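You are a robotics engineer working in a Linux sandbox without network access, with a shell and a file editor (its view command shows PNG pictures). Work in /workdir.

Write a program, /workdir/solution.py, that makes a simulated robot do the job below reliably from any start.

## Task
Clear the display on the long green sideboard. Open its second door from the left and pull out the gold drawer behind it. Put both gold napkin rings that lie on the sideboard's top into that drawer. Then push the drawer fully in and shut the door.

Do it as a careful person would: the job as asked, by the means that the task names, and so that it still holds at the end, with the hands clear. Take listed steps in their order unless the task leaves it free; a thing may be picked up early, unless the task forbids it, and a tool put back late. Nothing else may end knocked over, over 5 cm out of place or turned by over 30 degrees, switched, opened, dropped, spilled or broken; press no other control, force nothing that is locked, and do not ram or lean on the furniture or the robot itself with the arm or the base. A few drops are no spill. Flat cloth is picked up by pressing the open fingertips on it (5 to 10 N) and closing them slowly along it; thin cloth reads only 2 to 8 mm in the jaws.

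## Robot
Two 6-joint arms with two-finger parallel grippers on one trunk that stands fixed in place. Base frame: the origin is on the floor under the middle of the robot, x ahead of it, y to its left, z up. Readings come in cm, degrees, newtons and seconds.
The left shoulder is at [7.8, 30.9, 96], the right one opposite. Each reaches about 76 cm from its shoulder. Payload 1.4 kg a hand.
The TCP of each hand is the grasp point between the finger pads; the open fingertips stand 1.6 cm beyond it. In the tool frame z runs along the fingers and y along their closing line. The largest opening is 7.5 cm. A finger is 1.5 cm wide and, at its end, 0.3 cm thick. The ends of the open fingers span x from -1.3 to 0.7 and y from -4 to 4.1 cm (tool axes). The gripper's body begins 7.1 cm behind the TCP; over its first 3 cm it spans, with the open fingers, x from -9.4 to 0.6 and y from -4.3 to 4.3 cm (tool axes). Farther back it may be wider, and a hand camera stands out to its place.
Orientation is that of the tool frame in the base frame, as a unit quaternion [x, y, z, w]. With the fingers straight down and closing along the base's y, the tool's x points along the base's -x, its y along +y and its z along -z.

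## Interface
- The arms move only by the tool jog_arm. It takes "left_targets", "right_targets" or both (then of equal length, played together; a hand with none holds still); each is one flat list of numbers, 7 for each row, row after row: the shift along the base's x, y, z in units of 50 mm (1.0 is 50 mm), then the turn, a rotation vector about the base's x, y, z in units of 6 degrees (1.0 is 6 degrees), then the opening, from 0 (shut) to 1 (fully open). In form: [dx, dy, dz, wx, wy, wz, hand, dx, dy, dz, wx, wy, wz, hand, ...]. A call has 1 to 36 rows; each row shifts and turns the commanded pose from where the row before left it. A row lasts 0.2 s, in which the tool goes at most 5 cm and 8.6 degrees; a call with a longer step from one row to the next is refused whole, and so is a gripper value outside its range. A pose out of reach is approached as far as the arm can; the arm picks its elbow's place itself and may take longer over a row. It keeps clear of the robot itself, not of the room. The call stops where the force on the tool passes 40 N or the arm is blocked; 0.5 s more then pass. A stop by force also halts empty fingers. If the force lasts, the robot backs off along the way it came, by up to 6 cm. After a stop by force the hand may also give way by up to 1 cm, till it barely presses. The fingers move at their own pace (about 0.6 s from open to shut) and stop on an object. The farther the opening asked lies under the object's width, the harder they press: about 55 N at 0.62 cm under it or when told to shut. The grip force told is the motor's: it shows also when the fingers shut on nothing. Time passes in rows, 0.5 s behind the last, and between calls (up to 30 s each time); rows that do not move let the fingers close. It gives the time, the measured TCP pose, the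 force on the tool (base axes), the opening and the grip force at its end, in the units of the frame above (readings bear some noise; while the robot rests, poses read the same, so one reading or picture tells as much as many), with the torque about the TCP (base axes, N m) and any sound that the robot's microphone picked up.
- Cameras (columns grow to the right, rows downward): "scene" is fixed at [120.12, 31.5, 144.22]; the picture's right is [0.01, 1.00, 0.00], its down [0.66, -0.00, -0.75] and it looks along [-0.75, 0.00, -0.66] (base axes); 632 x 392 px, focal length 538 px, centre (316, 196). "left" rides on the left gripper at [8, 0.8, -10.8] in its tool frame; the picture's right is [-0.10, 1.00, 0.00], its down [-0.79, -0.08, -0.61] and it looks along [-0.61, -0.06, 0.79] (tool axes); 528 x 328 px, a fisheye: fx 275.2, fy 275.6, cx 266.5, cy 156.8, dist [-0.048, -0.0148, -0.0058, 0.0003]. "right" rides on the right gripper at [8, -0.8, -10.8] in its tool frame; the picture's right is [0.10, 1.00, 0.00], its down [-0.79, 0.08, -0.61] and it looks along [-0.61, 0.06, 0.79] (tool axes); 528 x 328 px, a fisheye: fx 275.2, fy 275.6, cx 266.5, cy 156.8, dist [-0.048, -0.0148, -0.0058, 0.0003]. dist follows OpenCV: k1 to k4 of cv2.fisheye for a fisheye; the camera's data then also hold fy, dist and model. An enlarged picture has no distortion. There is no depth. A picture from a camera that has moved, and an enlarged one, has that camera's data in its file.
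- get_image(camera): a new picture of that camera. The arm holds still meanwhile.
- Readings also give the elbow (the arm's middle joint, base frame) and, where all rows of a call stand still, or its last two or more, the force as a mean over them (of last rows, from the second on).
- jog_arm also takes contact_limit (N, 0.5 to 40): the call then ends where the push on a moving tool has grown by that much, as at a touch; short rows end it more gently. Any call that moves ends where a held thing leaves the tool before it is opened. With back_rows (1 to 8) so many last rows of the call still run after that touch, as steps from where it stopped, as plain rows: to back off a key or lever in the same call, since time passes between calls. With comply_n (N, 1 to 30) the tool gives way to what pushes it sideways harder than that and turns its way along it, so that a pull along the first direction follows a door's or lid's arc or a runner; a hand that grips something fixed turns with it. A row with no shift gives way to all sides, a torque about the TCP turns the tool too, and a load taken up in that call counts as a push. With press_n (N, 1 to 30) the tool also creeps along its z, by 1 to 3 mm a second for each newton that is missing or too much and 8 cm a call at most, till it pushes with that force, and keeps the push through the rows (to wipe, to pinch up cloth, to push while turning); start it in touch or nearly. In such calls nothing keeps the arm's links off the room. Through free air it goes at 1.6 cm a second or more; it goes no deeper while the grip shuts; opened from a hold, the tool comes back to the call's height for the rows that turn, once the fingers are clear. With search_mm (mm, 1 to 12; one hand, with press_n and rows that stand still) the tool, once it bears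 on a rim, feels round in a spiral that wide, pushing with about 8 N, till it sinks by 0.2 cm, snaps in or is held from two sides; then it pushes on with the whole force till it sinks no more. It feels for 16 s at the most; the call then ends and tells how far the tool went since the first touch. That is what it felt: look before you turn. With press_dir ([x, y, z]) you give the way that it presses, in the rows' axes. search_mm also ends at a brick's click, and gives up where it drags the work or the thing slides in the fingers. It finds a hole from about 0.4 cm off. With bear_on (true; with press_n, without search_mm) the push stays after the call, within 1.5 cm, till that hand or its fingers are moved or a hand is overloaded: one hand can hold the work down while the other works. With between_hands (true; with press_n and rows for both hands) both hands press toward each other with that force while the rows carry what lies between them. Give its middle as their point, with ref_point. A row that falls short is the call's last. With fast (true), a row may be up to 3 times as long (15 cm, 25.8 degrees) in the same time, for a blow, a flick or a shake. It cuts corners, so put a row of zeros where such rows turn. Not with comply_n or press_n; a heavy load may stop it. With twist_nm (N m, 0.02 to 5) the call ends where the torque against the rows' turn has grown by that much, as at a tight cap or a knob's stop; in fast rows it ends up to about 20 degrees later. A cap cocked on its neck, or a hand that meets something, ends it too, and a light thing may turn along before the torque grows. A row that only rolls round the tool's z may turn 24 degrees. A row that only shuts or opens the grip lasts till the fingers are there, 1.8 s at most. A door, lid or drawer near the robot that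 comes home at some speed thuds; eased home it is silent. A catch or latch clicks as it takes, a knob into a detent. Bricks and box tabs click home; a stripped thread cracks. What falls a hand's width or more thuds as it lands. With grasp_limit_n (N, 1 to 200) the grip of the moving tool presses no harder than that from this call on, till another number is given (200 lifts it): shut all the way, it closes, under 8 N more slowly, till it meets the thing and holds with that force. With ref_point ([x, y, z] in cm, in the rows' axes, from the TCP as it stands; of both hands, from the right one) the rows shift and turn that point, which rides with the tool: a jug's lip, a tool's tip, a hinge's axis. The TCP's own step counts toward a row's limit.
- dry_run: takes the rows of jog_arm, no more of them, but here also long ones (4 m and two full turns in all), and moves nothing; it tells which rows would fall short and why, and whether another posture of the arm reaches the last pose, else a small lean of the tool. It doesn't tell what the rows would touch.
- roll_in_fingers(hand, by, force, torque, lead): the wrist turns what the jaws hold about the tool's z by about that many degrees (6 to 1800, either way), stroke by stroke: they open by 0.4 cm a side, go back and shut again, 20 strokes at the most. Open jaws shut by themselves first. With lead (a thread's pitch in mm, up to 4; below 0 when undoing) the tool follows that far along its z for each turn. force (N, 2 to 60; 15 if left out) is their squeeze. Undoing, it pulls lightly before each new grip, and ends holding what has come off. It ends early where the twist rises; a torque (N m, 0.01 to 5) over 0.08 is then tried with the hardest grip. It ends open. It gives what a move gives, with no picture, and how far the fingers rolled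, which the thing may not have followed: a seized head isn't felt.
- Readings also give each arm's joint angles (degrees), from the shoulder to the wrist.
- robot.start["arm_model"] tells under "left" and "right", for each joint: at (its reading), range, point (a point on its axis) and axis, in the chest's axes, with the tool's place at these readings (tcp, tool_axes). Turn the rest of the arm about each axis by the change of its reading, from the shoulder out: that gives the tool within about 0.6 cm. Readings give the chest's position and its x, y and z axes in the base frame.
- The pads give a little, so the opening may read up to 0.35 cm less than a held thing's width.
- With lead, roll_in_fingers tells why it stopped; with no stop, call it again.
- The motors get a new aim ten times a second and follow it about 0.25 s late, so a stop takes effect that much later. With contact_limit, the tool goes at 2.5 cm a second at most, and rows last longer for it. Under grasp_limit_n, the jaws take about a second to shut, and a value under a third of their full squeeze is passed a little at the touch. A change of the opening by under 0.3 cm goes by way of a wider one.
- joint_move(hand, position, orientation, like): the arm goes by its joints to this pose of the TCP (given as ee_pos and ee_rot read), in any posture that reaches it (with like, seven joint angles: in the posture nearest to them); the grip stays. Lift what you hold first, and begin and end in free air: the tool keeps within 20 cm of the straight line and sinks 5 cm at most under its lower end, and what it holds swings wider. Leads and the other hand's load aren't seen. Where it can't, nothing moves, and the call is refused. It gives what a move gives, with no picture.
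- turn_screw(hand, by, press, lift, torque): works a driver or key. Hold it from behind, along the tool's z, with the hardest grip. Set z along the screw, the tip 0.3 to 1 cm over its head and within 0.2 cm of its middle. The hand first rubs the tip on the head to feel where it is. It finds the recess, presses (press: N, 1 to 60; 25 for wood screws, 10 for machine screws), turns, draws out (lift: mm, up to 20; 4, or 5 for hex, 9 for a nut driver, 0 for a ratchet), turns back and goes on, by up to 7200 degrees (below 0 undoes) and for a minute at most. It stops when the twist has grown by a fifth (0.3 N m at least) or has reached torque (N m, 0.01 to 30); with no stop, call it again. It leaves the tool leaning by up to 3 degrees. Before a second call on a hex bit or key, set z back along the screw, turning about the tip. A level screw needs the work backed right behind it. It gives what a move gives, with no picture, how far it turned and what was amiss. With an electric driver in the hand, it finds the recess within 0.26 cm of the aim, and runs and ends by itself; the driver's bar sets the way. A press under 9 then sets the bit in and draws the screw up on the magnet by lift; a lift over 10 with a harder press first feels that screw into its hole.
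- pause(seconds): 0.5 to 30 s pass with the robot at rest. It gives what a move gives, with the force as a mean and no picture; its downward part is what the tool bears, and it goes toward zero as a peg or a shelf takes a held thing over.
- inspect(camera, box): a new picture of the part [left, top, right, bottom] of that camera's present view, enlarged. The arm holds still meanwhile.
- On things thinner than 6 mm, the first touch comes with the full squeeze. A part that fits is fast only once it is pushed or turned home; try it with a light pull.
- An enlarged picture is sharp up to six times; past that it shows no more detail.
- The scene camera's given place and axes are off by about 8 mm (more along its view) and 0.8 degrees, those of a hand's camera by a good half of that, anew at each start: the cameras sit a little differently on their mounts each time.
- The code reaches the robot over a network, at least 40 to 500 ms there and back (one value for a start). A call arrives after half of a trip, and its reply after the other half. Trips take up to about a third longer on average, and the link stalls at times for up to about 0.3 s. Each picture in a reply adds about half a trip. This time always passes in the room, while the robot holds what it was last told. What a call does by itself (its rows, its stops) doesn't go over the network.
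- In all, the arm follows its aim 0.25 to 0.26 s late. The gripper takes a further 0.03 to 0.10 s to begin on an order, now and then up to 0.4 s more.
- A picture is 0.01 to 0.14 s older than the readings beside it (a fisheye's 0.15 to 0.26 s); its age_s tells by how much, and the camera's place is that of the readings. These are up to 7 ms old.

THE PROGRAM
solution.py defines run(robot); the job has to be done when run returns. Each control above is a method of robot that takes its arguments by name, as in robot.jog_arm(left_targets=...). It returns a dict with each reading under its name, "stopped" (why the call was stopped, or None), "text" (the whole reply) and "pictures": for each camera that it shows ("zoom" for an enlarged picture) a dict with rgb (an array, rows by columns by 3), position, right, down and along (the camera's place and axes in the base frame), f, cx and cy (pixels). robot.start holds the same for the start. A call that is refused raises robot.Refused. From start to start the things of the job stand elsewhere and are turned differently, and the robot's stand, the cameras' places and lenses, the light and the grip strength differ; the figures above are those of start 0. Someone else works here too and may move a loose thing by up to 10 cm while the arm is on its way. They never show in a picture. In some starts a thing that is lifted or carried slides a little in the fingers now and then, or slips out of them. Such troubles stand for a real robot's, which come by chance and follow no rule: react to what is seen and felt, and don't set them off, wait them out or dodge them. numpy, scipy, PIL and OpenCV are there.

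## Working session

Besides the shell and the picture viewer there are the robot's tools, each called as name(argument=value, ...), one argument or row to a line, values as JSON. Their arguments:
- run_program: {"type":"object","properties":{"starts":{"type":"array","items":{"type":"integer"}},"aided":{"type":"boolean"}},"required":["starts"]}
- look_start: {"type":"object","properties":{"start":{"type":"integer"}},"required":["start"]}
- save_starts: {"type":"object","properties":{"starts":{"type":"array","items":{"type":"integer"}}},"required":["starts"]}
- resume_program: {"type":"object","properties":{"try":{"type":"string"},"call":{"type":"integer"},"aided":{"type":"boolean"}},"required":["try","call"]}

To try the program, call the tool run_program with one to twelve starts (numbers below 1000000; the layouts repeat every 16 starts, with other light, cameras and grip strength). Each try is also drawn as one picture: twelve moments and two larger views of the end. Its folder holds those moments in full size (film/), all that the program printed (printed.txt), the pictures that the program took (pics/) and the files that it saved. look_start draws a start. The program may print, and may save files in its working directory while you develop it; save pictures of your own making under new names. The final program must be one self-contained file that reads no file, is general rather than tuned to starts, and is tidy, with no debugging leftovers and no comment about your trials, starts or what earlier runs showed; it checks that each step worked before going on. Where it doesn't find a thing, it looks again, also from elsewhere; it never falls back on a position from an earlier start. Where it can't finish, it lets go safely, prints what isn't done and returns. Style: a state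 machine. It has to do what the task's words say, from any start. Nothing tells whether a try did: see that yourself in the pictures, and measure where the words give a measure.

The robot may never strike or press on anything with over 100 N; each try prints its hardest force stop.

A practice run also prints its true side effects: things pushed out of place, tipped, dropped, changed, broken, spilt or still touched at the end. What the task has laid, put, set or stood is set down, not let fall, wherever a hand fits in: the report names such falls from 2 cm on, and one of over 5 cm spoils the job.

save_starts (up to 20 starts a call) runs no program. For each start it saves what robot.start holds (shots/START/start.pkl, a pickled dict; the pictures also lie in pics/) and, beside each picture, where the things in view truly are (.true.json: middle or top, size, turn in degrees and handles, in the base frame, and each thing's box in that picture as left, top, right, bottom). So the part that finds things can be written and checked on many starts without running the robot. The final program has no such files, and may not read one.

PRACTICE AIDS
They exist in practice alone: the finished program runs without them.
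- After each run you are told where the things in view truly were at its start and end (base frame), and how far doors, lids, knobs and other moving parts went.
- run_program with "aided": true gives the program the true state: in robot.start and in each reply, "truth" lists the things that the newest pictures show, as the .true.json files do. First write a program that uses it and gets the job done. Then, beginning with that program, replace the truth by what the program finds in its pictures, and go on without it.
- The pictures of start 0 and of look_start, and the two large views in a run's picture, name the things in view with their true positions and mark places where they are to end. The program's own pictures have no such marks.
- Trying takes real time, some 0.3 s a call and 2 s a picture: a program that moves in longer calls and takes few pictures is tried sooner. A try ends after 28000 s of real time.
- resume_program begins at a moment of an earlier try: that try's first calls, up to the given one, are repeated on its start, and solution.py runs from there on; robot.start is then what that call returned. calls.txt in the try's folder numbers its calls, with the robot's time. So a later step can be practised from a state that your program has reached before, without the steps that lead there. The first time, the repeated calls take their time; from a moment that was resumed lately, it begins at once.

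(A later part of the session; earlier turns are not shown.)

```bash
cd /workdir; ls runs; cut -c1-250 runs/007_start0/printed.txt
```

```text
002_start1
003_start0
004_start1
005_start1
006_start1
007_start0
007_start3
== find_sideboard #0
  #1 4.2s r n=18 at [ 16.96 -45.7   96.89] lag [-0.03  0.   -0.05] trim [0. 0. 0.] F [ 3. -3.  2.] w 7.5 q [-55. -10. 102.  72.  -0.   0.]  
  #2 5.9s l n=5 at [25.1  33.56 96.92] lag [ 0.22  0.23 -0.02] trim [0. 0. 0.] F [-0.  1.  0.] w 7.5 q [ 11. -10. 102.  72.  -0.   1.]  
 -- find_front #2
 -- survey_top #3
   end find_sideboard cpu 0.1 door 0.0 drawer 0.0 true [0.0]
== pull_door_ajar #4
  #5 9.2s l n=13 at [ 0.36 -6.43 81.05] lag [ 0.36 -0.11  0.27] trim [0. 0. 0.] F [-4. -1.  3.] w 6.0 q [ 29.  22. 109.  15.  31. -54.]  
 -- measure_pulls #5
  #8 11.9s l n=5 at [-0.17 -3.19 76.58] lag [-0.17 -0.18  0.19] trim [0. 0. 0.] F [-2. -2.  2.] w 6.0 q [ 34.  32. 108.   4.  30. -50.]  
  #9 12.7s l n=1 at [ 0.05 -2.97 76.35] lag [-0.1  -0.13  0.13] trim [ 0.15  0.16 -0.17] F [-2. -2.  2.] w 6.0 q [ 34.  33. 107.   4.  30. -50.]  
 -- measure_pulls #9
  #12 14.9s l n=3 at [-0.03 -1.67 74.65] lag [-0.18 -0.21  0.27] trim [ 0.15  0.16 -0.17] F [-3. -2.  3.] w 6.0 q [ 36.  36. 106.   1.  30. -48.]  
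  #13 16.1s l n=3 at [-0.06 -0.9  73.68] lag [-0.21 -0.16  0.25] trim [ 0.15  0.16 -0.17] F [-3. -2.  3.] w 6.0 q [ 37.  39. 105.  -1.  29. -47.] {'contact_limit': 15} 
  #14 17.5s l n=3 at [-0.17 -0.86 73.72] lag [-0.32 -0.12  0.29] trim [ 0.15  0.16 -0.17] F [ 1. -2.  3.] w 3.38 q [ 37.  39. 105.  -1.  29. -47.]  
  #15 18.8s l n=4 at [ 0.21 -2.66 73.67] lag [-0.16  0.52  0.24] trim [ 0.15  0.16 -0.17] F [3. 4. 1.] w 3.38 q [ 33.  38. 106.   1.  33. -52.]  
  #16 23.6s l n=21 at [  4.67 -18.83  73.47] lag [-0.34 -0.04  0.04] trim [ 0.15  0.16 -0.17] F [-6.  0.  2.] w 3.38 q [   7.   45.   91.   42.   36. -109.]  
  #17 25.4s l n=3 at [  4.66 -18.78  73.49] lag [-0.35  0.01  0.06] trim [ 0.15  0.16 -0.17] F [0. 0. 0.] w 5.49 q [   7.   45.   91.   42.   36. -109.]  
  #18 27.5s l n=8 at [  5.4  -20.67  80.75] lag [-0.36  0.17 -0.75] trim [ 0.15  0.16 -0.17] F [ 0.  1. -2.] w 5.49 q [   4.   37.   84.   59.   35. -113.]  
 -- measure_door #18
   end pull_door_ajar cpu 0.2 door 22.1 drawer 0.0 true [22.1, 0.0]
== swing_door_open #21
  #22 35.6s l n=23 at [ 6.67 -6.83 79.05] lag [-0.02  0.04  0.49] trim [0. 0. 0.] F [2. 1. 1.] w 0.0 q [32. 39. 83. 29. -0.  2.]  
  #23 38.8s l n=13 at [ 6.88 -6.68 73.15] lag [0.19 0.19 0.59] trim [0. 0. 0.] F [-2. -2.  2.] w 0.0 q [32. 47. 84. 20. -0.  2.] {'contact_limit': 15} 
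  #24 42.7s l n=17 at [ 11.21 -18.77  72.52] lag [-0.18  0.13 -0.04] trim [0. 0. 0.] F [-3.  0.  0.] w 0.0 q [14. 47. 86. 18. -0.  2.]  
  #25 47.9s l n=23 at [ 19.6  -28.49  72.1 ] lag [-0.15  0.51 -0.47] trim [0.   0.   0.03] F [ 5.  1. -3.] w 0.0 q [ 1. 54. 75. 13. -0.  2.]  
  #26 54.5s l n=30 at [ 31.86 -35.81  73.35] lag [0.2  0.41 0.61] trim [0.   0.   0.34] F [-6.  2.  2.] w 0.0 q [-6. 66. 57. -2.  0.  0.]  
  #27 56.1s l n=5 at [ 34.82 -36.9   72.53] lag [-0.02  0.43  0.55] trim [ 0.    0.   -0.32] F [-10.   3.   4.] w 0.0 q [ -7.  71.  53. -10.  -0.   0.]  
  #28 58.4s l n=9 at [ 38.15 -37.93  72.15] lag [0.01 0.26 0.44] trim [ 0.    0.   -0.48] F [-13.   3.   5.] w 0.0 q [ -7.  78.  43. -15.  -0.   0.] {'contact_limit': 18} 
  #29 60.6s l n=8 at [ 35.81 -37.35  78.05] lag [ 0.14  0.23 -0.62] trim [ 0.    0.   -0.48] F [ 8. -1. -4.] w 0.0 q [ -7.  64.  59. -17.  -0.   0.]  
 -- measure_door #29
   end swing_door_open cpu 1.8 door 82.0 drawer 0.0 true [82.0, 0.0]
== pull_drawer #32
  #33 67.2s l n=22 at [18.22 -3.84 67.7 ] lag [0.03 0.23 0.37] trim [0. 0. 0.] F [-3. -1.  6.] w 4.47 q [ 13.  84.  76. -72.  61. -10.]  
 -- measure_knob #33
  #37 70.0s l n=5 at [19.87  1.18 67.56] lag [ 0.26 -0.05  0.71] trim [0. 0. 0.] F [-3. -2.  5.] w 4.47 q [ 18.  88.  65. -69.  56.  -8.]  
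  #38 70.7s l n=1 at [19.51  1.17 66.74] lag [ 0.13 -0.1   0.53] trim [-0.23  0.04 -0.64] F [-2. -1.  4.] w 4.47 q [ 18.  89.  64. -69.  56.  -8.]  
 -- measure_knob #38
  #42 73.1s l n=3 at [20.12  3.46 66.81] lag [ 0.15 -0.02  0.8 ] trim [-0.23  0.04 -0.64] F [-5. -2.  6.] w 4.47 q [ 21.  91.  59. -67.  54.  -7.]  
  #43 74.5s l n=4 at [20.65  4.7  66.58] lag [ 0.29 -0.22  0.7 ] trim [-0.23  0.04 -0.64] F [-6. -5.  5.] w 4.47 q [ 22.  93.  55. -64.  53.  -7.] {'contact_limit': 15} 
  #44 75.8s l n=3 at [20.25  4.87 66.46] lag [-0.11 -0.05  0.58] trim [-0.23  0.04 -0.64] F [-3. -1.  4.] w 1.72 q [ 22.  93.  55. -64.  54.  -6.]  
  #45 81.8s l n=27 at [ 20.3  -15.15  66.17] lag [0.1  1.05 0.26] trim [-0.23  0.04 -0.64] F [ 4.  4. -1.] w 1.67 q [ -1.  87.  77. -76.  67. -12.]  
  #46 83.1s l n=3 at [ 20.44 -15.95  66.16] lag [0.24 0.25 0.25] trim [-0.23  0.04 -0.64] F [ 2.  0. -1.] w 3.96 q [ -2.  87.  77. -75.  67. -11.]  
  #47 85.5s l n=9 at [ 18.67 -18.41  73.4 ] lag [-0.29  0.22 -0.36] trim [-0.23  0.04 -0.64] F [ 3.  0. -5.] w 3.96 q [ -5.  70.  94. -73.  70. -13.]  
 -- measure_drawer #47
   end pull_drawer cpu 0.6 door 82.0 drawer 19.2 true [82.3, 19.24]
== find_rings #50
 -- survey_top #50
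   end find_rings cpu 0.0 door 82.0 drawer 19.2 true [82.3, 19.24]
== pick_ring #51
  #52 93.3s l n=29 at [-2.62  7.83 86.11] lag [0.21 0.18 0.69] trim [0. 0. 0.] F [1. 1. 2.] w 6.95 q [54. 27. 88. 19. -0.  1.]  
 -- measure_ring #52
  #55 95.8s l n=4 at [-2.09  8.91 81.45] lag [-0.3  -0.21  0.03] trim [0. 0. 0.] F [-2. -4.  2.] w 6.95 q [55. 35. 87. 14. -0.  0.]  
  #56 96.6s l n=1 at [-1.74  9.27 81.63] lag [-0.23 -0.03  0.23] trim [ 0.27  0.19 -0.02] F [-4. -3.  1.] w 6.95 q [55. 35. 86. 14. -0.  0.]  
 -- measure_ring #56
  #59 99.6s l n=7 at [-1.08 10.3  78.72] lag [-0.31 -0.05  0.26] trim [ 0.27  0.19 -0.02] F [-2. -4.  1.] w 6.95 q [55. 41. 84. 11. -0.  0.] {'contact_limit': 15} 
  #60 100.4s l n=1 at [-0.97 10.41 78.53] lag [-0.24  0.18  0.46] trim [ 0.31  0.06 -0.22] F [-3. -4.  2.] w 6.95 q [55. 41. 84. 10. -0.  0.]  
  #61 101.2s l n=1 at [-0.81 10.5  78.49] lag [-0.02  0.49  0.65] trim [ 0.25 -0.16 -0.44] F [1. 2. 1.] w 6.95 q [55. 41. 84.  9. -0.  0.]  
  #62 101.9s l n=1 at [-0.93 10.31 78.2 ] lag [0.07 0.6  0.55] trim [ 0.04 -0.46 -0.63] F [3. 2. 3.] w 6.95 q [55. 41. 85.  8. -0.  0.]  
  #63 103.3s l n=3 at [-0.93 10.29 78.18] lag [0.07 0.58 0.53] trim [ 0.04 -0.46 -0.63] F [-0.  1.  0.] w 4.62 q [54. 41. 85.  8.  0.  0.]  
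   end pick_ring cpu 0.3 door 82.0 drawer 19.2 true [82.3, 19.24]
== stow_ring #63
  #64 104.8s l n=4 at [-1.26  9.52 80.36] lag [-0.37 -0.31 -1.19] trim [ 0.04 -0.46 -0.63] F [ 1.  2. -4.] w 4.62 q [54. 38. 85. 13.  0.  0.]  
  #65 109.8s l n=22 at [15.52 -5.44 67.56] lag [-0.46 -0.05 -0.04] trim [ 0.04 -0.46 -0.63] F [-1. -1.  0.] w 4.62 q [ 24.  64.  67.  14.  23. -45.]  
  #66 110.5s l n=1 at [16.38 -5.   68.34] lag [ 0.01 -0.07  0.13] trim [ 0.42  0.   -0.02] F [-4. -2.  1.] w 4.62 q [ 24.  64.  65.  15.  23. -45.]  
  #67 112.5s l n=7 at [16.09 -5.02 66.04] lag [-0.28 -0.09  0.23] trim [ 0.42  0.   -0.02] F [-4. -2.  3.] w 4.62 q [ 24.  68.  64.  13.  23. -45.] {'contact_limit': 10} 
  #68 114.7s l n=3 at [16.11 -5.09 66.08] lag [-0.26 -0.16  0.27] trim [ 0.42  0.   -0.02] F [ 0.  0. -1.] w 6.22 q [ 24.  68.  64.  13.  23. -45.]  
  #69 117.4s l n=11 at [16.08 -5.1  81.33] lag [-0.29 -0.17 -0.88] trim [ 0.42  0.   -0.02] F [ 7.  2. -2.] w 6.22 q [ 24.  49.  62.  35.  23. -45.]  
 -- survey_drawer #69
   end stow_ring cpu 0.3 door 82.0 drawer 19.2 true [82.3, 19.24]
== find_rings #71
 -- survey_top #71
   end find_rings cpu 0.0 door 82.0 drawer 19.2 true [82.3, 19.24]
== pick_ring #72
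  #73 121.0s l n=9 at [-8.94 13.51 84.59] lag [-0.04 -0.12 -0.83] trim [0. 0. 0.] F [ 3.  6. -1.] w 7.04 q [65. 33. 82. 21.  0. -0.]  
 -- measure_ring #73
  #76 123.5s l n=4 at [-8.22 15.02 81.6 ] lag [-0.09 -0.24  0.18] trim [0. 0. 0.] F [-1. -4.  1.] w 7.04 q [65. 39. 80. 17.  0. -0.]  
  #77 124.3s l n=1 at [-8.14 15.27 81.44] lag [-0.1  -0.21  0.17] trim [ 0.08  0.22 -0.16] F [-1. -4.  0.] w 7.04 q [65. 39. 80. 17.  0. -0.]  
 -- measure_ring #77
  #80 127.4s l n=7 at [-7.68 16.55 78.53] lag [-0.19 -0.1   0.21] trim [ 0.08  0.22 -0.16] F [-3. -5.  1.] w 7.04 q [65. 45. 77. 14.  0. -0.] {'contact_limit': 15} 
  #81 128.7s l n=3 at [-7.67 16.63 78.57] lag [-0.18 -0.02  0.25] trim [ 0.08  0.22 -0.16] F [-2. -4.  2.] w 4.33 q [65. 45. 76. 14.  0.  0.]  
   end pick_ring cpu 0.1 door 82.0 drawer 19.2 true [82.3, 19.24]
== stow_ring #81
  #82 130.5s l n=5 at [-7.72 16.49 81.16] lag [-0.13 -0.36 -1.25] trim [ 0.08  0.22 -0.16] F [ 0. -1. -3.] w 4.33 q [65. 43. 73. 21.  0.  0.]  
  #83 132.5s l n=30 at [ 2.08 13.75 82.6 ] lag [0. 0. 0.] trim [0. 0. 0.] F [ 2.  4. -1.] w 0.0 q [54. 46. 64. 25. -2.  3.]  ['stopped in row 8 (left hand): the held thing left the tool; the commanded pose is now the measured one']
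 -- survey_drawer #83
   end stow_ring cpu 0.2 door 82.0 drawer 19.2 true [82.3, 19.24]
== find_rings #85
 -- survey_top #85
   end find_rings cpu 0.0 door 82.0 drawer 19.2 true [82.3, 19.24]
== pick_ring #86
  #87 141.3s l n=34 at [-5.35 12.84 86.43] lag [0.27 0.49 1.01] trim [0. 0. 0.] F [2. 2. 2.] w 7.02 q [60. 31. 81. 21.  0.  0.]  
 -- measure_ring #87
  #90 143.8s l n=4 at [-5.07 13.75 81.84] lag [-0.33 -0.17  0.42] trim [0. 0. 0.] F [-2. -5.  1.] w 7.02 q [61. 39. 80. 17.  0.  0.]  
  #91 144.5s l n=1 at [-4.83 13.94 81.44] lag [-0.39 -0.14  0.39] trim [ 0.3   0.15 -0.37] F [-3. -5.  1.] w 7.02 q [60. 40. 79. 17.  0.  0.]  
 -- measure_ring #91
  #94 147.6s l n=7 at [-4.16 15.12 78.69] lag [-0.36 -0.08  0.58] trim [ 0.3   0.15 -0.37] F [-3. -6.  1.] w 7.02 q [60. 45. 76. 14.  0.  0.] {'contact_limit': 15} 
  #95 148.4s l n=1 at [-4.05 15.27 78.57] lag [-0.3   0.14  0.83] trim [ 0.35  0.08 -0.54] F [-2. -2.  2.] w 7.02 q [60. 46. 76. 14.  0.  0.]  
  #96 149.1s l n=1 at [-4.04 15.29 78.45] lag [-0.24  0.37  0.97] trim [ 0.3  -0.12 -0.8 ] F [0. 0. 2.] w 7.02 q [60. 46. 76. 13.  0.  0.]  
  #97 150.5s l n=3 at [-4.03 15.24 78.35] lag [-0.23  0.32  0.87] trim [ 0.3  -0.12 -0.8 ] F [-0. -0.  2.] w 4.33 q [60. 46. 77. 12.  0. -0.]  
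   end pick_ring cpu 0.3 door 82.0 drawer 19.2 true [82.3, 19.24]
== stow_ring #97
  #98 152.2s l n=5 at [-4.21 14.78 80.47] lag [-0.48 -0.34 -1.08] trim [ 0.3  -0.12 -0.8 ] F [ 1.  2. -2.] w 4.33 q [60. 43. 75. 17.  0. -0.]  
  #99 158.2s l n=27 at [22.66 -4.57 67.95] lag [-0.94  0.24  0.35] trim [ 0.3  -0.12 -0.8 ] F [-8. -4.  2.] w 4.33 q [27. 74. 46. 16. -8. 14.]  
  #100 159.0s l n=1 at [23.64 -4.41 68.59] lag [-0.53  0.5   0.59] trim [ 0.87 -0.23 -0.4 ] F [-8. -3.  1.] w 4.33 q [27. 74. 44. 17. -8. 14.]  
  #101 161.0s l n=7 at [23.41 -4.73 65.95] lag [-0.76  0.18  0.35] trim [ 0.87 -0.23 -0.4 ] F [-7. -3.  2.] w 4.33 q [26. 78. 43. 15. -8. 14.] {'contact_limit': 10} 
  #102 163.2s l n=3 at [23.31 -4.67 65.96] lag [-0.86  0.24  0.36] trim [ 0.87 -0.23 -0.4 ] F [-1.  1.  1.] w 5.93 q [26. 78. 43. 15. -8. 14.]  
  #103 165.9s l n=11 at [23.38 -4.89 80.98] lag [-0.79  0.02 -1.02] trim [ 0.87 -0.23 -0.4 ] F [-7. -3. -2.] w 5.93 q [26. 61. 41. 35. -8. 14.]  
 -- survey_drawer #103
   end stow_ring cpu 0.3 door 82.0 drawer 19.2 true [82.3, 19.24]
== find_rings #105
 -- survey_top #105
   end find_rings cpu 0.0 door 82.0 drawer 19.2 true [82.3, 19.24]
== push_drawer #106
  #107 173.3s l n=27 at [ 25.76 -16.96  73.64] lag [-0.02  0.23  0.79] trim [0. 0. 0.] F [ 2. -0.  0.] w 0.0 q [ -2.  75.  76. -66.  62.  -9.]  
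  #108 175.5s l n=8 at [ 25.46 -16.93  66.38] lag [-0.32  0.26  0.53] trim [0. 0. 0.] F [-5.  1.  5.] w 0.0 q [ -2.  90.  64. -68.  62.  -9.]  
  #109 176.2s l n=1 at [ 25.91 -17.11  66.02] lag [-0.16  0.32  0.65] trim [ 0.29 -0.24 -0.48] F [-6.  0.  8.] w 0.0 q [ -2.  91.  62. -68.  62.  -9.]  
  #110 182.4s l n=28 at [26.44  0.66 65.84] lag [ 0.37 -0.97  0.47] trim [ 0.29 -0.24 -0.48] F [-5. -5.  6.] w 0.0 q [ 19.  96.  50. -64.  39.  -5.]  
  #111 186.1s l n=15 at [26.79  5.67 65.63] lag [ 0.72 -1.64  0.25] trim [ 0.29 -0.24 -0.47] F [-16. -14.  14.] w 0.0 q [ 24. 101.  38. -57.  34.  -4.] {'contact_limit': 20} ['heard: thud']
  #112 188.6s l n=10 at [26.44 -4.3  70.39] lag [-0.64  0.27 -0.77] trim [ 0.29 -0.24 -0.47] F [ 5.  2. -5.] w 0.0 q [ 13.  84.  64. -64.  47.  -5.]  
 -- measure_drawer #112
   end push_drawer cpu 0.3 door 82.0 drawer -0.0 true [82.3, -0.0]
== shut_door #115
  #116 197.5s l n=19 at [ 43.11 -39.05  81.21] lag [-0.19 -0.17  0.71] trim [0. 0. 0.] F [-14.   2.   2.] w 0.0 q [ -8.  78.  32. -16.   1.   0.]  
  #117 198.3s l n=1 at [ 43.24 -38.82  80.74] lag [-0.23 -0.1   0.88] trim [ 0.17  0.15 -0.64] F [ 1.  0. -0.] w 0.0 q [ -8.  79.  31. -16.   1.   0.]  
  #118 199.2s l n=13 at [ 43.19 -38.86  80.47] lag [0. 0. 0.] trim [0. 0. 0.] F [ 4. -1. -0.] w 0.0 q [ -8.  79.  31. -16.   1.  -0.] {'contact_limit': 15} ["stopped in row 2 (left hand): the force on the tool changed by as much as was asked; the com
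  #119 205.1s l n=26 at [ 33.42 -35.    75.56] lag [1.8  1.14 1.67] trim [0. 0. 0.] F [ 1. -0.  0.] w 0.0 q [-6. 71. 36. 20.  1.  0.]  
  #120 211.6s l n=30 at [ 20.66 -29.5   70.85] lag [-0.46  0.55 -0.54] trim [ 0.    0.   -1.17] F [-3.  0.  0.] w 0.0 q [-0. 66. 52. 35. -0. -1.]  
  #121 215.4s l n=16 at [ 12.47 -20.59  72.21] lag [-0.21  0.26 -0.38] trim [0.   0.   0.03] F [ 4.  1. -2.] w 0.0 q [12. 49. 82. 21.  0. -1.]  
  #122 219.2s l n=16 at [ 6.98 -9.82 72.64] lag [-0.49  0.05 -0.19] trim [0.   0.   0.27] F [-2. -2.  0.] w 0.0 q [28. 46. 87. 19.  0. -2.]  
  #123 221.3s l n=8 at [ 6.06 -4.01 73.38] lag [-0.1   0.24  0.6 ] trim [0.   0.   0.22] F [-3. -1.  2.] w 0.0 q [36. 48. 80. 23.  0. -2.]  
  #124 225.3s l n=17 at [10.75  0.69 72.81] lag [-0.05  0.12  0.62] trim [ 0.    0.   -0.36] F [-3. -2.  1.] w 0.0 q [37. 55. 71. 16. -0. -1.] {'contact_limit': 18} 
  #125 227.4s l n=8 at [10.23 -1.66 78.85] lag [-0.52  0.15 -0.6 ] trim [ 0.    0.   -0.36] F [ 5.  3. -3.] w 0.0 q [35. 44. 75. 23.  0. -2.]  
 -- measure_door #125
   end shut_door cpu 3.4 door 65.8 drawer -0.0 true [65.8, -0.0]
== shut_door #128
  #129 235.4s l n=22 at [ 36.07 -37.05  80.9 ] lag [-0.01  0.58  1.1 ] trim [0. 0. 0.] F [-15.   2.   2.] w 0.0 q [-7. 70. 29. 22. -0. -0.]  
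  #130 236.1s l n=1 at [ 35.96 -37.45  79.96] lag [-0.13  0.71  1.15] trim [ 0.01 -0.53 -0.99] F [-1.  1.  2.] w 0.0 q [-7. 71. 30. 21. -0. -0.]  
  #131 239.2s l n=13 at [ 35.84 -37.66  74.25] lag [0. 0. 0.] trim [0. 0. 0.] F [ 4. -0. -1.] w 0.0 q [-7. 77. 30. 15. -0. -0.] {'contact_limit': 15} ["stopped in row 13 (left hand): the force on the tool changed by as much as was asked; the commande
  #132 245.2s l n=27 at [ 26.87 -28.76  72.41] lag [-0.22 -0.52 -0.14] trim [0. 0. 0.] F [-2. -0. -1.] w 0.0 q [ 0. 69. 43. 30.  1. -2.]  
  #133 249.9s l n=21 at [ 13.8 -22.9  72.7] lag [-0.1  -0.32  0.04] trim [0.  0.  0.1] F [ 4.  0. -1.] w 0.0 q [ 8. 50. 79. 23.  1. -2.]  
  #134 253.9s l n=17 at [  7.75 -11.12  72.73] lag [ 0.03 -0.47  0.17] trim [ 0.  0. -0.] F [ 1. -0. -1.] w 0.0 q [26. 46. 88. 18.  1. -3.]  
  #135 256.1s l n=8 at [ 6.45 -4.76 73.34] lag [ 0.25 -0.23  0.9 ] trim [ 0.    0.   -0.12] F [-4. -3.  2.] w 0.0 q [34. 48. 82. 21.  1. -3.]  
  #136 260.2s l n=18 at [10.83 -0.05 72.72] lag [ 0.03 -0.62  0.84] trim [ 0.    0.   -0.67] F [-3. -3.  1.] w 0.0 q [36. 54. 73. 14.  1. -2.] {'contact_limit': 18} ['heard: click']
  #137 262.6s l n=9 at [10.62 -3.08 78.61] lag [-0.21 -0.53 -0.44] trim [ 0.    0.   -0.67] F [-0.  1. -2.] w 0.0 q [33. 43. 77. 21.  2. -4.]  
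 -- measure_door #137
   end shut_door cpu 1.8 door 0.0 drawer -0.0 true [0.0, -0.0]
  #141 266.5s l n=11 at [ -9.82 -26.24  97.32] lag [ 0.5  -0.27  0.38] trim [0. 0. 0.] F [2. 1. 1.] w 0.0 q [  9.  -9. 101.  72.   1.  -2.]  
..........................................................................................................................................................................................................................................................
```

```bash
cd /workdir && ls && wc -l src/* dev/* && cat src/a_head.py
```

```text
dev
pics
runs
shots
solution.py
src
start0
v
  184 src/a_head.py
  247 src/b_arm.py
  346 src/d_job.py
   29 dev/c_truth.py
    6 dev/crop.py
   22 dev/e1.py
   29 dev/e2.py
   22 dev/e3.py
   19 dev/e4.py
   45 dev/fake.py
   71 dev/lib0.py
   16 dev/m1.py
   20 dev/m2.py
   12 dev/m3.py
    8 dev/mk.sh
    1 dev/model.py
    9 dev/mont.py
   23 dev/reach.py
   13 dev/t1.py
   54 dev/w_log.py
 1176 total
"""Put the two napkin rings into the drawer behind the sideboard's second door, and shut both.

Lengths are in cm and angles in degrees. The sideboard's frame (u, n, z) has its origin on the
floor under the second door's pull, u along the front toward that door's hinge and n into the
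sideboard. The frame, the door's angle, the knob and the loose things are found in pictures;
only the build of the furniture and of the robot is given here.
"""
from collections import Counter
from contextlib import contextmanager

import cv2
import numpy as np
from scipy import ndimage
from scipy.optimize import least_squares
from scipy.spatial.transform import Rotation

UP = np.array([0.0, 0.0, 1.0])

# The sideboard, in its own frame.
TOP_Z, TOP_EDGE_N = 76.0, 3.1
DOOR_TOP_Z, DOOR_FRONT_N, DOOR_BACK_N, DOOR_END_U = 73.9, 1.25, 3.05, -3.55
HINGE = np.array([46.8, 2.0, 0.0])
PULL_WIDTH, PULL_SPACING = 3.5, 7.4
KNOB, KNOB_RADIUS = np.array([20.65, 5.1, 66.8]), 0.9
DRAWER_U, DRAWER_FRONT_N, DRAWER_FLOOR_Z, DRAWER_RIM_Z = (-1.9, 43.3), 6.55, 64.0, 70.1
RING_RADIUS, RING_HEIGHT, RING_COUNT = 2.2, 2.5, 2

# The arms. Joints: heading, shoulder, elbow (0 is straight), wrist pitch, wrist bend, roll.
SHOULDER_Z, SHOULDER_OUT, UPPER_ARM, FOREARM, WRIST_LINK = 96.0, 2.0, 26.4, 25.23, 7.39
ELBOW_OFFSET = 13.77
WRIST_TO_TCP = np.array([4.4, 0.0, 16.64])
JOINT_LOW = np.array([-148.0, -88.0, 0.0, -88.0, -88.0, -118.0])
JOINT_HIGH = np.array([148.0, 118.0, 161.0, 88.0, 88.0, 118.0])
FULL_OPENING = 7.5


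class Trouble(Exception):
    """A step did not work out; the state machine decides whether to try it again."""


# ---------------------------------------------------------------- geometry

def unit(v):
    return v / np.linalg.norm(v, axis=-1, keepdims=True)


def dot(a, b):
    return (a * b).sum(-1)


def vectors(*parts):
    return np.stack(np.broadcast_arrays(*parts), -1).astype(float)


def heading(yaw):
    return vectors(np.cos(np.radians(yaw)), np.sin(np.radians(yaw)), 0.0)


def turned(v, yaw):
    """The vector v turned about the vertical."""
    v = np.asarray(v, float)
    return v[..., :1] * heading(yaw) + v[..., 1:2] * heading(np.add(yaw, 90.0)) + v[..., 2:] * UP


def aim(yaw, tilt):
    """Tool axes with level jaws and the fingers leaning from straight down toward yaw."""
    tilt = np.radians(tilt)
    x = turned(vectors(-np.cos(tilt), 0.0, -np.sin(tilt)), yaw)
    z = turned(vectors(np.sin(tilt), 0.0, -np.cos(tilt)), yaw)
    return np.stack([x, np.cross(z, x), z], -1)


def grid(*axes):
    """Every combination of the given values, as one flat array for each axis."""
    return [a.ravel().astype(float) for a in np.meshgrid(*axes, indexing="ij")]


@contextmanager
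def supposing(thing, **values):
    """Give some attributes other values while a move is planned."""
    before = {name: getattr(thing, name) for name in values}
    vars(thing).update(values)
    try:
        yield
    finally:
        vars(thing).update(before)


def turn_between(start, end):
    return np.degrees(Rotation.from_matrix(end @ start.T).as_rotvec())


class Room:
    """What is known of the furniture and the things on it."""

    def __init__(self):
        self.origin, self.yaw = None, 0.0
        self.door, self.drawer = 0.0, 0.0
        self.knob = KNOB.copy()
        self.rings, self.ornaments = [], []          # on the top, in the base frame
        self.stowed, self.coasters = [], []          # in the drawer as it stands open

    def point(self, local):
        return self.origin + turned(local, self.yaw)

    def local(self, point):
        return turned(point - self.origin, -self.yaw)

    def on_door(self, local, angle):
        """Where a point of the shut door goes when the door stands at this angle."""
        return self.point(HINGE + turned(np.asarray(local, float) - HINGE, angle))

    def knob_at(self, drawn):
        return self.point(self.knob - vectors(0.0, drawn, 0.0))

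    def solids(self):
        """Upright rounded boxes: (name, x, y, yaw, half sizes in x and y, rounding, bottom, top)."""
        found = [("robot", 6, 0, 0, 12, 42, 0, 78, 86), ("robot", -1, 0, 0, 0, 0, 3.5, 86, 200),
                 ("robot", 6, 0, 0, 0, 0, 8, 0, 78)]
        if self.origin is None:
            return found

        def box(name, u, n, z, rounding=0.0, angle=0.0):
            x, y, _ = self.on_door([np.mean(u), np.mean(n), 0.0], angle)
            found.append((name, x, y, self.yaw + angle, np.ptp(u) / 2, np.ptp(n) / 2, rounding, *z))

        front, face = (DOOR_FRONT_N, DOOR_BACK_N), DRAWER_FRONT_N - self.drawer
        walls = (DRAWER_FLOOR_Z - 0.6, DRAWER_RIM_Z)
        box("top", (-56, 152), (TOP_EDGE_N, 50), (72, TOP_Z))
        box("carcass", (-56, 152), (DRAWER_FRONT_N + 1, 50), (0, 72))
        box("other doors", (-56, DOOR_END_U), front, (22, DOOR_TOP_Z))
        box("other doors", (48, 152), front, (22, DOOR_TOP_Z))
        box("other pull", -PULL_SPACING + np.array([-0.5, 0.5]) * PULL_WIDTH, (-0.5, 2), (73.3, 74.1))
        box("door", (DOOR_END_U, 47.8), front, (22, DOOR_TOP_Z), angle=self.door)
        box("pull", np.array([-0.5, 0.5]) * PULL_WIDTH, (-0.5, 2), (73.3, 74.1), angle=self.door)
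        box("drawer", DRAWER_U, (face, face + 1), walls)
        box("drawer", (DRAWER_U[0], DRAWER_U[0] + 1), (face, 9), walls)
        box("drawer", (DRAWER_U[1] - 1, DRAWER_U[1]), (face, 9), walls)
        box("drawer floor", DRAWER_U, (face, 9), (walls[0], DRAWER_FLOOR_Z))
        box("knob", [self.knob[0]], (face - 1, face), self.knob[2] + np.array([-1, 1]), KNOB_RADIUS)
        box("lamp", (-32, -19), (20.5, 33), (TOP_Z, 160))
        box("lamp", [-25.5], [27], (130, 160), 19)
        box("vase", [25], [30], (TOP_Z, 120), 12.5)
        box("bowl", (50, 85), [27], (TOP_Z + 6, 90), 17)
        box("bowl", (54, 81), [27], (TOP_Z, 90), 14)
        for ring in self.rings + self.stowed:
            found.append(("ring", *ring[:2], 0, 0, 0, RING_RADIUS, ring[2] - 1.25, ring[2] + 1.25))
        for x, y, _ in self.coasters:
            found.append(("coaster", x, y, 0, 0, 0, 4.8, DRAWER_FLOOR_Z, DRAWER_FLOOR_Z + 0.8))
        for x, y, _ in self.ornaments:
            found.append(("ornament", x, y, self.yaw, 2.3, 2.3, 0.3, TOP_Z, TOP_Z + 2.5))
            found.append(("ornament", x, y, 0, 0, 0, 2.3, TOP_Z, TOP_Z + 9))
        return found


def distances(points, solids):
    """The signed distance from each point to each solid."""
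    x, y, yaw, half_x, half_y, rounding, bottom, top = np.array([s[1:] for s in solids], np.float32).T
    points = points.astype(np.float32)
    dx, dy, z = points[..., :1] - x, points[..., 1:2] - y, points[..., 2:]
    cos, sin = np.cos(np.radians(yaw)), np.sin(np.radians(yaw))

    def combine(a, b):
        outside = np.sqrt(np.maximum(a, 0) ** 2 + np.maximum(b, 0) ** 2)
        return outside + np.minimum(np.maximum(a, b), 0)

    level = combine(np.abs(dx * cos + dy * sin) - half_x, np.abs(dy * cos - dx * sin) - half_y)
    return combine(level - rounding, np.maximum(bottom - z, z - top))


def finger_spheres(opening, spacing=1.18):
    """Spheres (x, y, z, radius) in the tool frame that fill both fingers."""
    z = np.arange(1.3, -7.0, -spacing)
    radius = np.interp(z, [-7.0, 1.3], [1.4, 0.3])
    back = np.interp(z, [-7.0, -5.6, -4.2, 1.3], [-9.4, -7.6, -5.6, -1.3])
    return np.concatenate([vectors(x, side * (opening / 2 + radius), z, radius)
                           for side in (-1, 1) for x in (0.7 - radius, back + radius)])


def hand_spheres(opening, side):
    body = [(x, y, -8.8, 2.0) for x in (-1.4, -7.4) for y in (-2.6, 2.6)]
    motors = [(-4.4, 0.0, -12.0, 3.2), (-4.4, 0.0, -16.6, 3.5)]
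    camera = [(8.8, 0.8 * side, -11.8, 1.8), (5.6, 0.8 * side, -12.0, 0.9), (2.4, 0.8 * side, -12.0, 0.9)]
    return np.concatenate([finger_spheres(opening), body, motors, camera])
```

```bash
cd /workdir && cat src/b_arm.py
```

```text
# ---------------------------------------------------------------- arms

class Arm:
    """One arm: its kinematics, the planning of its moves and the calls that carry them out."""

    def __init__(self, robot, room, name):
        self.robot, self.room, self.name = robot, room, name
        self.side = 1 if name == "left" else -1
        self.foot = np.array([6.0, 30.0 * self.side, SHOULDER_Z])
        self.home = np.array([10.0 if self.side > 0 else -55.0, -10.0, 102.0, 72.0, 0.0, 0.0])
        self.other, self.parked = None, False
        self.random = np.random.default_rng(0)
        self.read(robot.start)
        self.opening = self.width
        self.forget_command()

    # kinematics

    def solve(self, position, axes):
        """Joint angles for tool poses; the elbow's is negative where a pose is out of reach."""
        wrist = position - axes @ WRIST_TO_TCP - self.foot
        yaw = np.degrees(np.arctan2(wrist[..., 1], wrist[..., 0]))
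        out, across = heading(yaw), heading(yaw + 90)
        x, z = axes[..., 0], axes[..., 2]
        bend = np.clip(dot(z, across), -0.9999, 0.9999)
        link = unit(z - bend[..., None] * across + 1e-9)
        level_x = np.cross(across, link)
        roll = np.degrees(np.arctan2(dot(x, np.cross(z, level_x)), dot(x, level_x)))
        joint = wrist - WRIST_LINK * link
        reach, rise = dot(joint, out) - SHOULDER_OUT, joint[..., 2]
        cos = (reach ** 2 + rise ** 2 - UPPER_ARM ** 2 - FOREARM ** 2) / (2 * UPPER_ARM * FOREARM)
        elbow = np.arccos(np.clip(cos, -1, 1))
        shoulder = np.degrees(np.arctan2(reach, rise) - np.arctan2(
            FOREARM * np.sin(elbow), UPPER_ARM + FOREARM * np.cos(elbow)))
        elbow = np.degrees(elbow) - 100 * np.maximum(cos - 1, 0)
        pitch = np.degrees(np.arctan2(dot(link, out), link[..., 2])) % 360
        return vectors(yaw, shoulder, elbow, pitch - shoulder - elbow - ELBOW_OFFSET,
                       np.degrees(np.arcsin(bend)), roll)

    def place(self, joints):
        """The tool's position and axes, and spheres that fill the arm's links."""
        yaw, shoulder, elbow, pitch, bend, roll = np.moveaxis(joints, -1, 0)
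        out, across = heading(yaw), heading(yaw + 90)

        def mix(a, b, angle):
            angle = np.radians(angle)[..., None]
            return a * np.cos(angle) + b * np.sin(angle)

        start = self.foot + SHOULDER_OUT * out
        middle = start + UPPER_ARM * mix(UP, out, shoulder)
        end = middle + FOREARM * mix(UP, out, shoulder + elbow)
        link = mix(UP, out, shoulder + elbow + pitch + ELBOW_OFFSET)
        wrist, level_x, z = end + WRIST_LINK * link, np.cross(across, link), mix(link, across, bend)
        x = mix(level_x, np.cross(z, level_x), roll)
        axes = np.stack([x, np.cross(z, x), z], -1)
        links = [start + (middle - start) * t for t in (0.5, 0.75, 1.0)]
        links += [middle + (end - middle) * t for t in (0.25, 0.5, 0.75, 1.0)] + [wrist - 4 * level_x]
        return wrist + axes @ WRIST_TO_TCP, axes, np.stack(links, -2)

    def spheres(self, joints, opening):
        position, axes, links = self.place(joints)
        hand = hand_spheres(opening, self.side)
        centres = position[..., None, :] + hand[:, :3] @ np.swapaxes(axes, -1, -2)
        return np.concatenate([centres, links], -2), np.r_[hand[:, 3], np.full(links.shape[-2], 3.8)]

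    @property
    def joints(self):
        return self.solve(self.position, self.axes)

    def bearing(self, point):
        offset = point - self.foot
        return np.degrees(np.arctan2(offset[..., 1], offset[..., 0]))

    # planning

    def clearance(self, joints, opening, other_joints, touch=()):
        """The least gap to anything; the fingers' front half may meet what touch names."""
        centres, radii = self.spheres(joints, opening)
        others = zip(*(part[-13:] for part in self.other.spheres(other_joints, 0.0)))
        solids = self.room.solids() + [("arm", x, y, 0, 0, 0, r + 2, z - r - 2, z + r + 2)
                                       for (x, y, z), r in others]
        gaps = distances(centres, solids) - radii[:, None].astype(np.float32)
        front = np.flatnonzero(finger_spheres(opening)[:, 2] > -3.5)
        for k, solid in enumerate(solids):
            if solid[0] in touch:
                gaps[..., front, k] = np.inf
        return gaps.min((-1, -2))

    def strain(self, position, axes, opening, touch=()):
        """A cost for each pose that grows near joint limits and obstacles; inf if it is unusable."""
        joints = self.solve(position, axes)
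        margin = np.minimum(joints - JOINT_LOW, JOINT_HIGH - joints)
        usable = (margin > [3, 3, 8, 3, 8, 3]).all(-1)
        cost = np.full(usable.shape, np.inf)
        if usable.any():
            gap = self.clearance(joints[usable], opening, self.other.home, touch)
            limits = (np.maximum([15, 15, 35, 15, 30, 15] - margin[usable], 0) ** 2).sum(-1) / 150
            cost[usable] = np.where(gap > 0.2, limits + np.maximum(3.0 - gap, 0) ** 2, np.inf)
        return cost

    def route(self, goal, opening):
        """A smooth way through free air to these joint angles, as tool poses."""
        start = self.joints
        t = np.linspace(0, 1, 33)
        line = start + t[:, None] * (goal - start)
        waves = np.sin(np.pi * t[:, None] * [1, 2, 3])
        ends = self.clearance(line[[0, -1]], opening, self.other.joints)
        wanted = np.minimum(5.0, np.minimum(ends[0] + 25 * t, ends[1] + 25 * (1 - t)))

        def judge(bows):
            ways = line + waves @ bows
            gaps = self.clearance(ways, opening, self.other.joints)
            beyond = np.maximum(np.maximum(JOINT_LOW + 5 - ways, ways - JOINT_HIGH + 5), 0)
            length = np.linalg.norm(np.diff(ways, axis=1) * [1, 1, 1, 0.5, 0.5, 0.3], axis=-1).sum(1)
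            lack = np.maximum(wanted - gaps, 0)
            return length + 6 * (lack ** 2).sum(1) + 3 * beyond.sum((1, 2)), lack.max(1), gaps.min(1)

        bow = np.zeros((3, 6))
        _, lack, gap = (value[0] for value in judge(bow[None]))
        for spread in (20, 20, 14, 14, 10, 10, 7, 7, 5, 5, 3, 3):
            if lack < 0.5:
                break
            bows = bow + self.random.normal(size=(40, 3, 6)) * spread * [[1.0], [0.5], [0.3]]
            bows[0] = bow
            cost, lacks, gaps = judge(bows)
            bow, lack, gap = (value[cost.argmin()] for value in (bows, lacks, gaps))
        if gap < min(1.0, ends.min() - 0.5):
            raise Trouble(f"the {self.name} arm has no free way")
        return self.place(line + waves @ bow)[:2]

    # moving

    def read(self, reply):
        self.position = np.array(reply[self.name + "_ee_pos"], float)
        self.axes = Rotation.from_quat(reply[self.name + "_ee_rot"]).as_matrix()
        self.force = np.array(reply[self.name + "_contact_force"], float)
        self.width = reply[self.name + "_width"]

    def forget_command(self):
        self.command, self.command_axes = self.position.copy(), self.axes.copy()
        self.trim = np.zeros(3)

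    def send(self, rows, **options):
        """Play rows of (shift, turn); gives the reason if the robot stopped them."""
        for first in range(0, len(rows), 36):
            part = rows[first:first + 36]
            flat = [float(v) for shift, turn in part
                    for v in (*shift / 5, *turn / 6, min(self.opening / FULL_OPENING, 1.0))]
            reply = self.robot.jog_arm(**{self.name + "_targets": flat}, **options)
            self.read(reply)
            self.other.read(reply)
            for shift, turn in part:
                self.command = self.command + shift
                self.command_axes = Rotation.from_rotvec(np.radians(turn)).as_matrix() @ self.command_axes
            astray = np.linalg.norm(self.position - self.command) > 5
            if reply["stopped"] or astray or "now the measured" in reply["text"]:
                self.forget_command()
                return reply["stopped"] or "fell short"
        return None

    def follow(self, positions, axes, speed=12.0, **options):
        """Take the tool through these poses at so many cm a second."""
        positions = np.vstack([self.command, np.reshape(positions, (-1, 3)) + self.trim])
        turns = Rotation.from_matrix(np.concatenate(
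            [self.command_axes[None], np.broadcast_to(axes, (len(positions) - 1, 3, 3))]))
        swings = (turns[1:] * turns[:-1].inv()).as_rotvec()
        need = np.maximum(np.linalg.norm(np.diff(positions, axis=0), axis=1) / (0.2 * speed),
                          np.degrees(np.linalg.norm(swings, axis=1)) / min(7.0, 2.0 + 0.4 * speed))
        clock = np.r_[0.0, np.cumsum(need + 1e-6)]
        at = np.interp(np.linspace(0, clock[-1], int(np.ceil(clock[-1])) + 1), clock, np.arange(len(clock)))
        leg = np.minimum(at.astype(int), len(swings) - 1)
        share = (at - leg)[:, None]
        places = positions[leg] + share * (positions[leg + 1] - positions[leg])
        poses = Rotation.from_rotvec(share * swings[leg]) * turns[leg]
        self.parked = False
        return self.send(list(zip(np.diff(places, axis=0),
                                  np.degrees((poses[1:] * poses[:-1].inv()).as_rotvec()))), **options)

    def move(self, positions, axes=None, speed=12.0, **options):
        """Like follow, for a move on which nothing should be met."""
        stopped = self.follow(positions, self.command_axes if axes is None else axes, speed, **options)
        if stopped:
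            raise Trouble(f"the {self.name} arm was stopped ({stopped})")

    def settle(self, position, within=0.3):
        """Make up for the joints' give until the tool is read at this place."""
        for _ in range(4):
            miss = position - self.position
            if np.linalg.norm(miss) < within:
                break
            self.trim = np.clip(self.command - position + 0.9 * miss, -2.5, 2.5)
            self.move(position, speed=6.0)

    def grip(self, opening):
        self.opening = opening
        self.send([(np.zeros(3), np.zeros(3))] * 3)
        return self.width

    def travel(self, position, axes, opening):
        """Go through free air to a pose, with the other arm out of the way."""
        self.other.park()
        self.go(self.solve(position, axes), opening)

    def go(self, joints, opening):
        positions, axes = self.route(joints, max(opening, self.opening))
        self.opening = opening
        fading = np.linspace(1, 0, len(positions))[:, None] * (self.command - self.position)
        self.trim = np.zeros(3)
        self.move((positions + fading)[1:], axes[1:], speed=18.0)

    def park(self):
        """Fold the arm over its own side of the trunk."""
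        if not self.parked:
            self.go(self.home, self.opening)
            self.parked = True


def cheapest_chain(costs, joints, stiffness):
    """One option for each step, with the least sum of costs and changes of posture.

    The chain ends early where no option of a step can be used. Gives the options and the sum.
    """
    total, links, kept = None, [], []
    for cost, posture in zip(costs, joints):
        options = np.argsort(cost)[:400]
        options = options[np.isfinite(cost[options])]
        if not len(options):
            break
        if total is None:
            total = cost[options]
        else:
            change = ((posture[options][:, None] - before[None]) ** 2).sum(-1)
            through = total + np.where(change < 40.0 ** 2, stiffness * change, np.inf)
            if not np.isfinite(through).any():
                break
            links.append(through.argmin(1))
            total = through.min(1) + cost[options]
        kept.append(options)
        before = posture[options]
    if total is None:
        return [], np.inf
    chain = [total.argmin()]
    for link in reversed(links):
        chain.insert(0, link[chain[0]])
    return [options[k] for options, k in zip(kept, chain)], total.min()
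```

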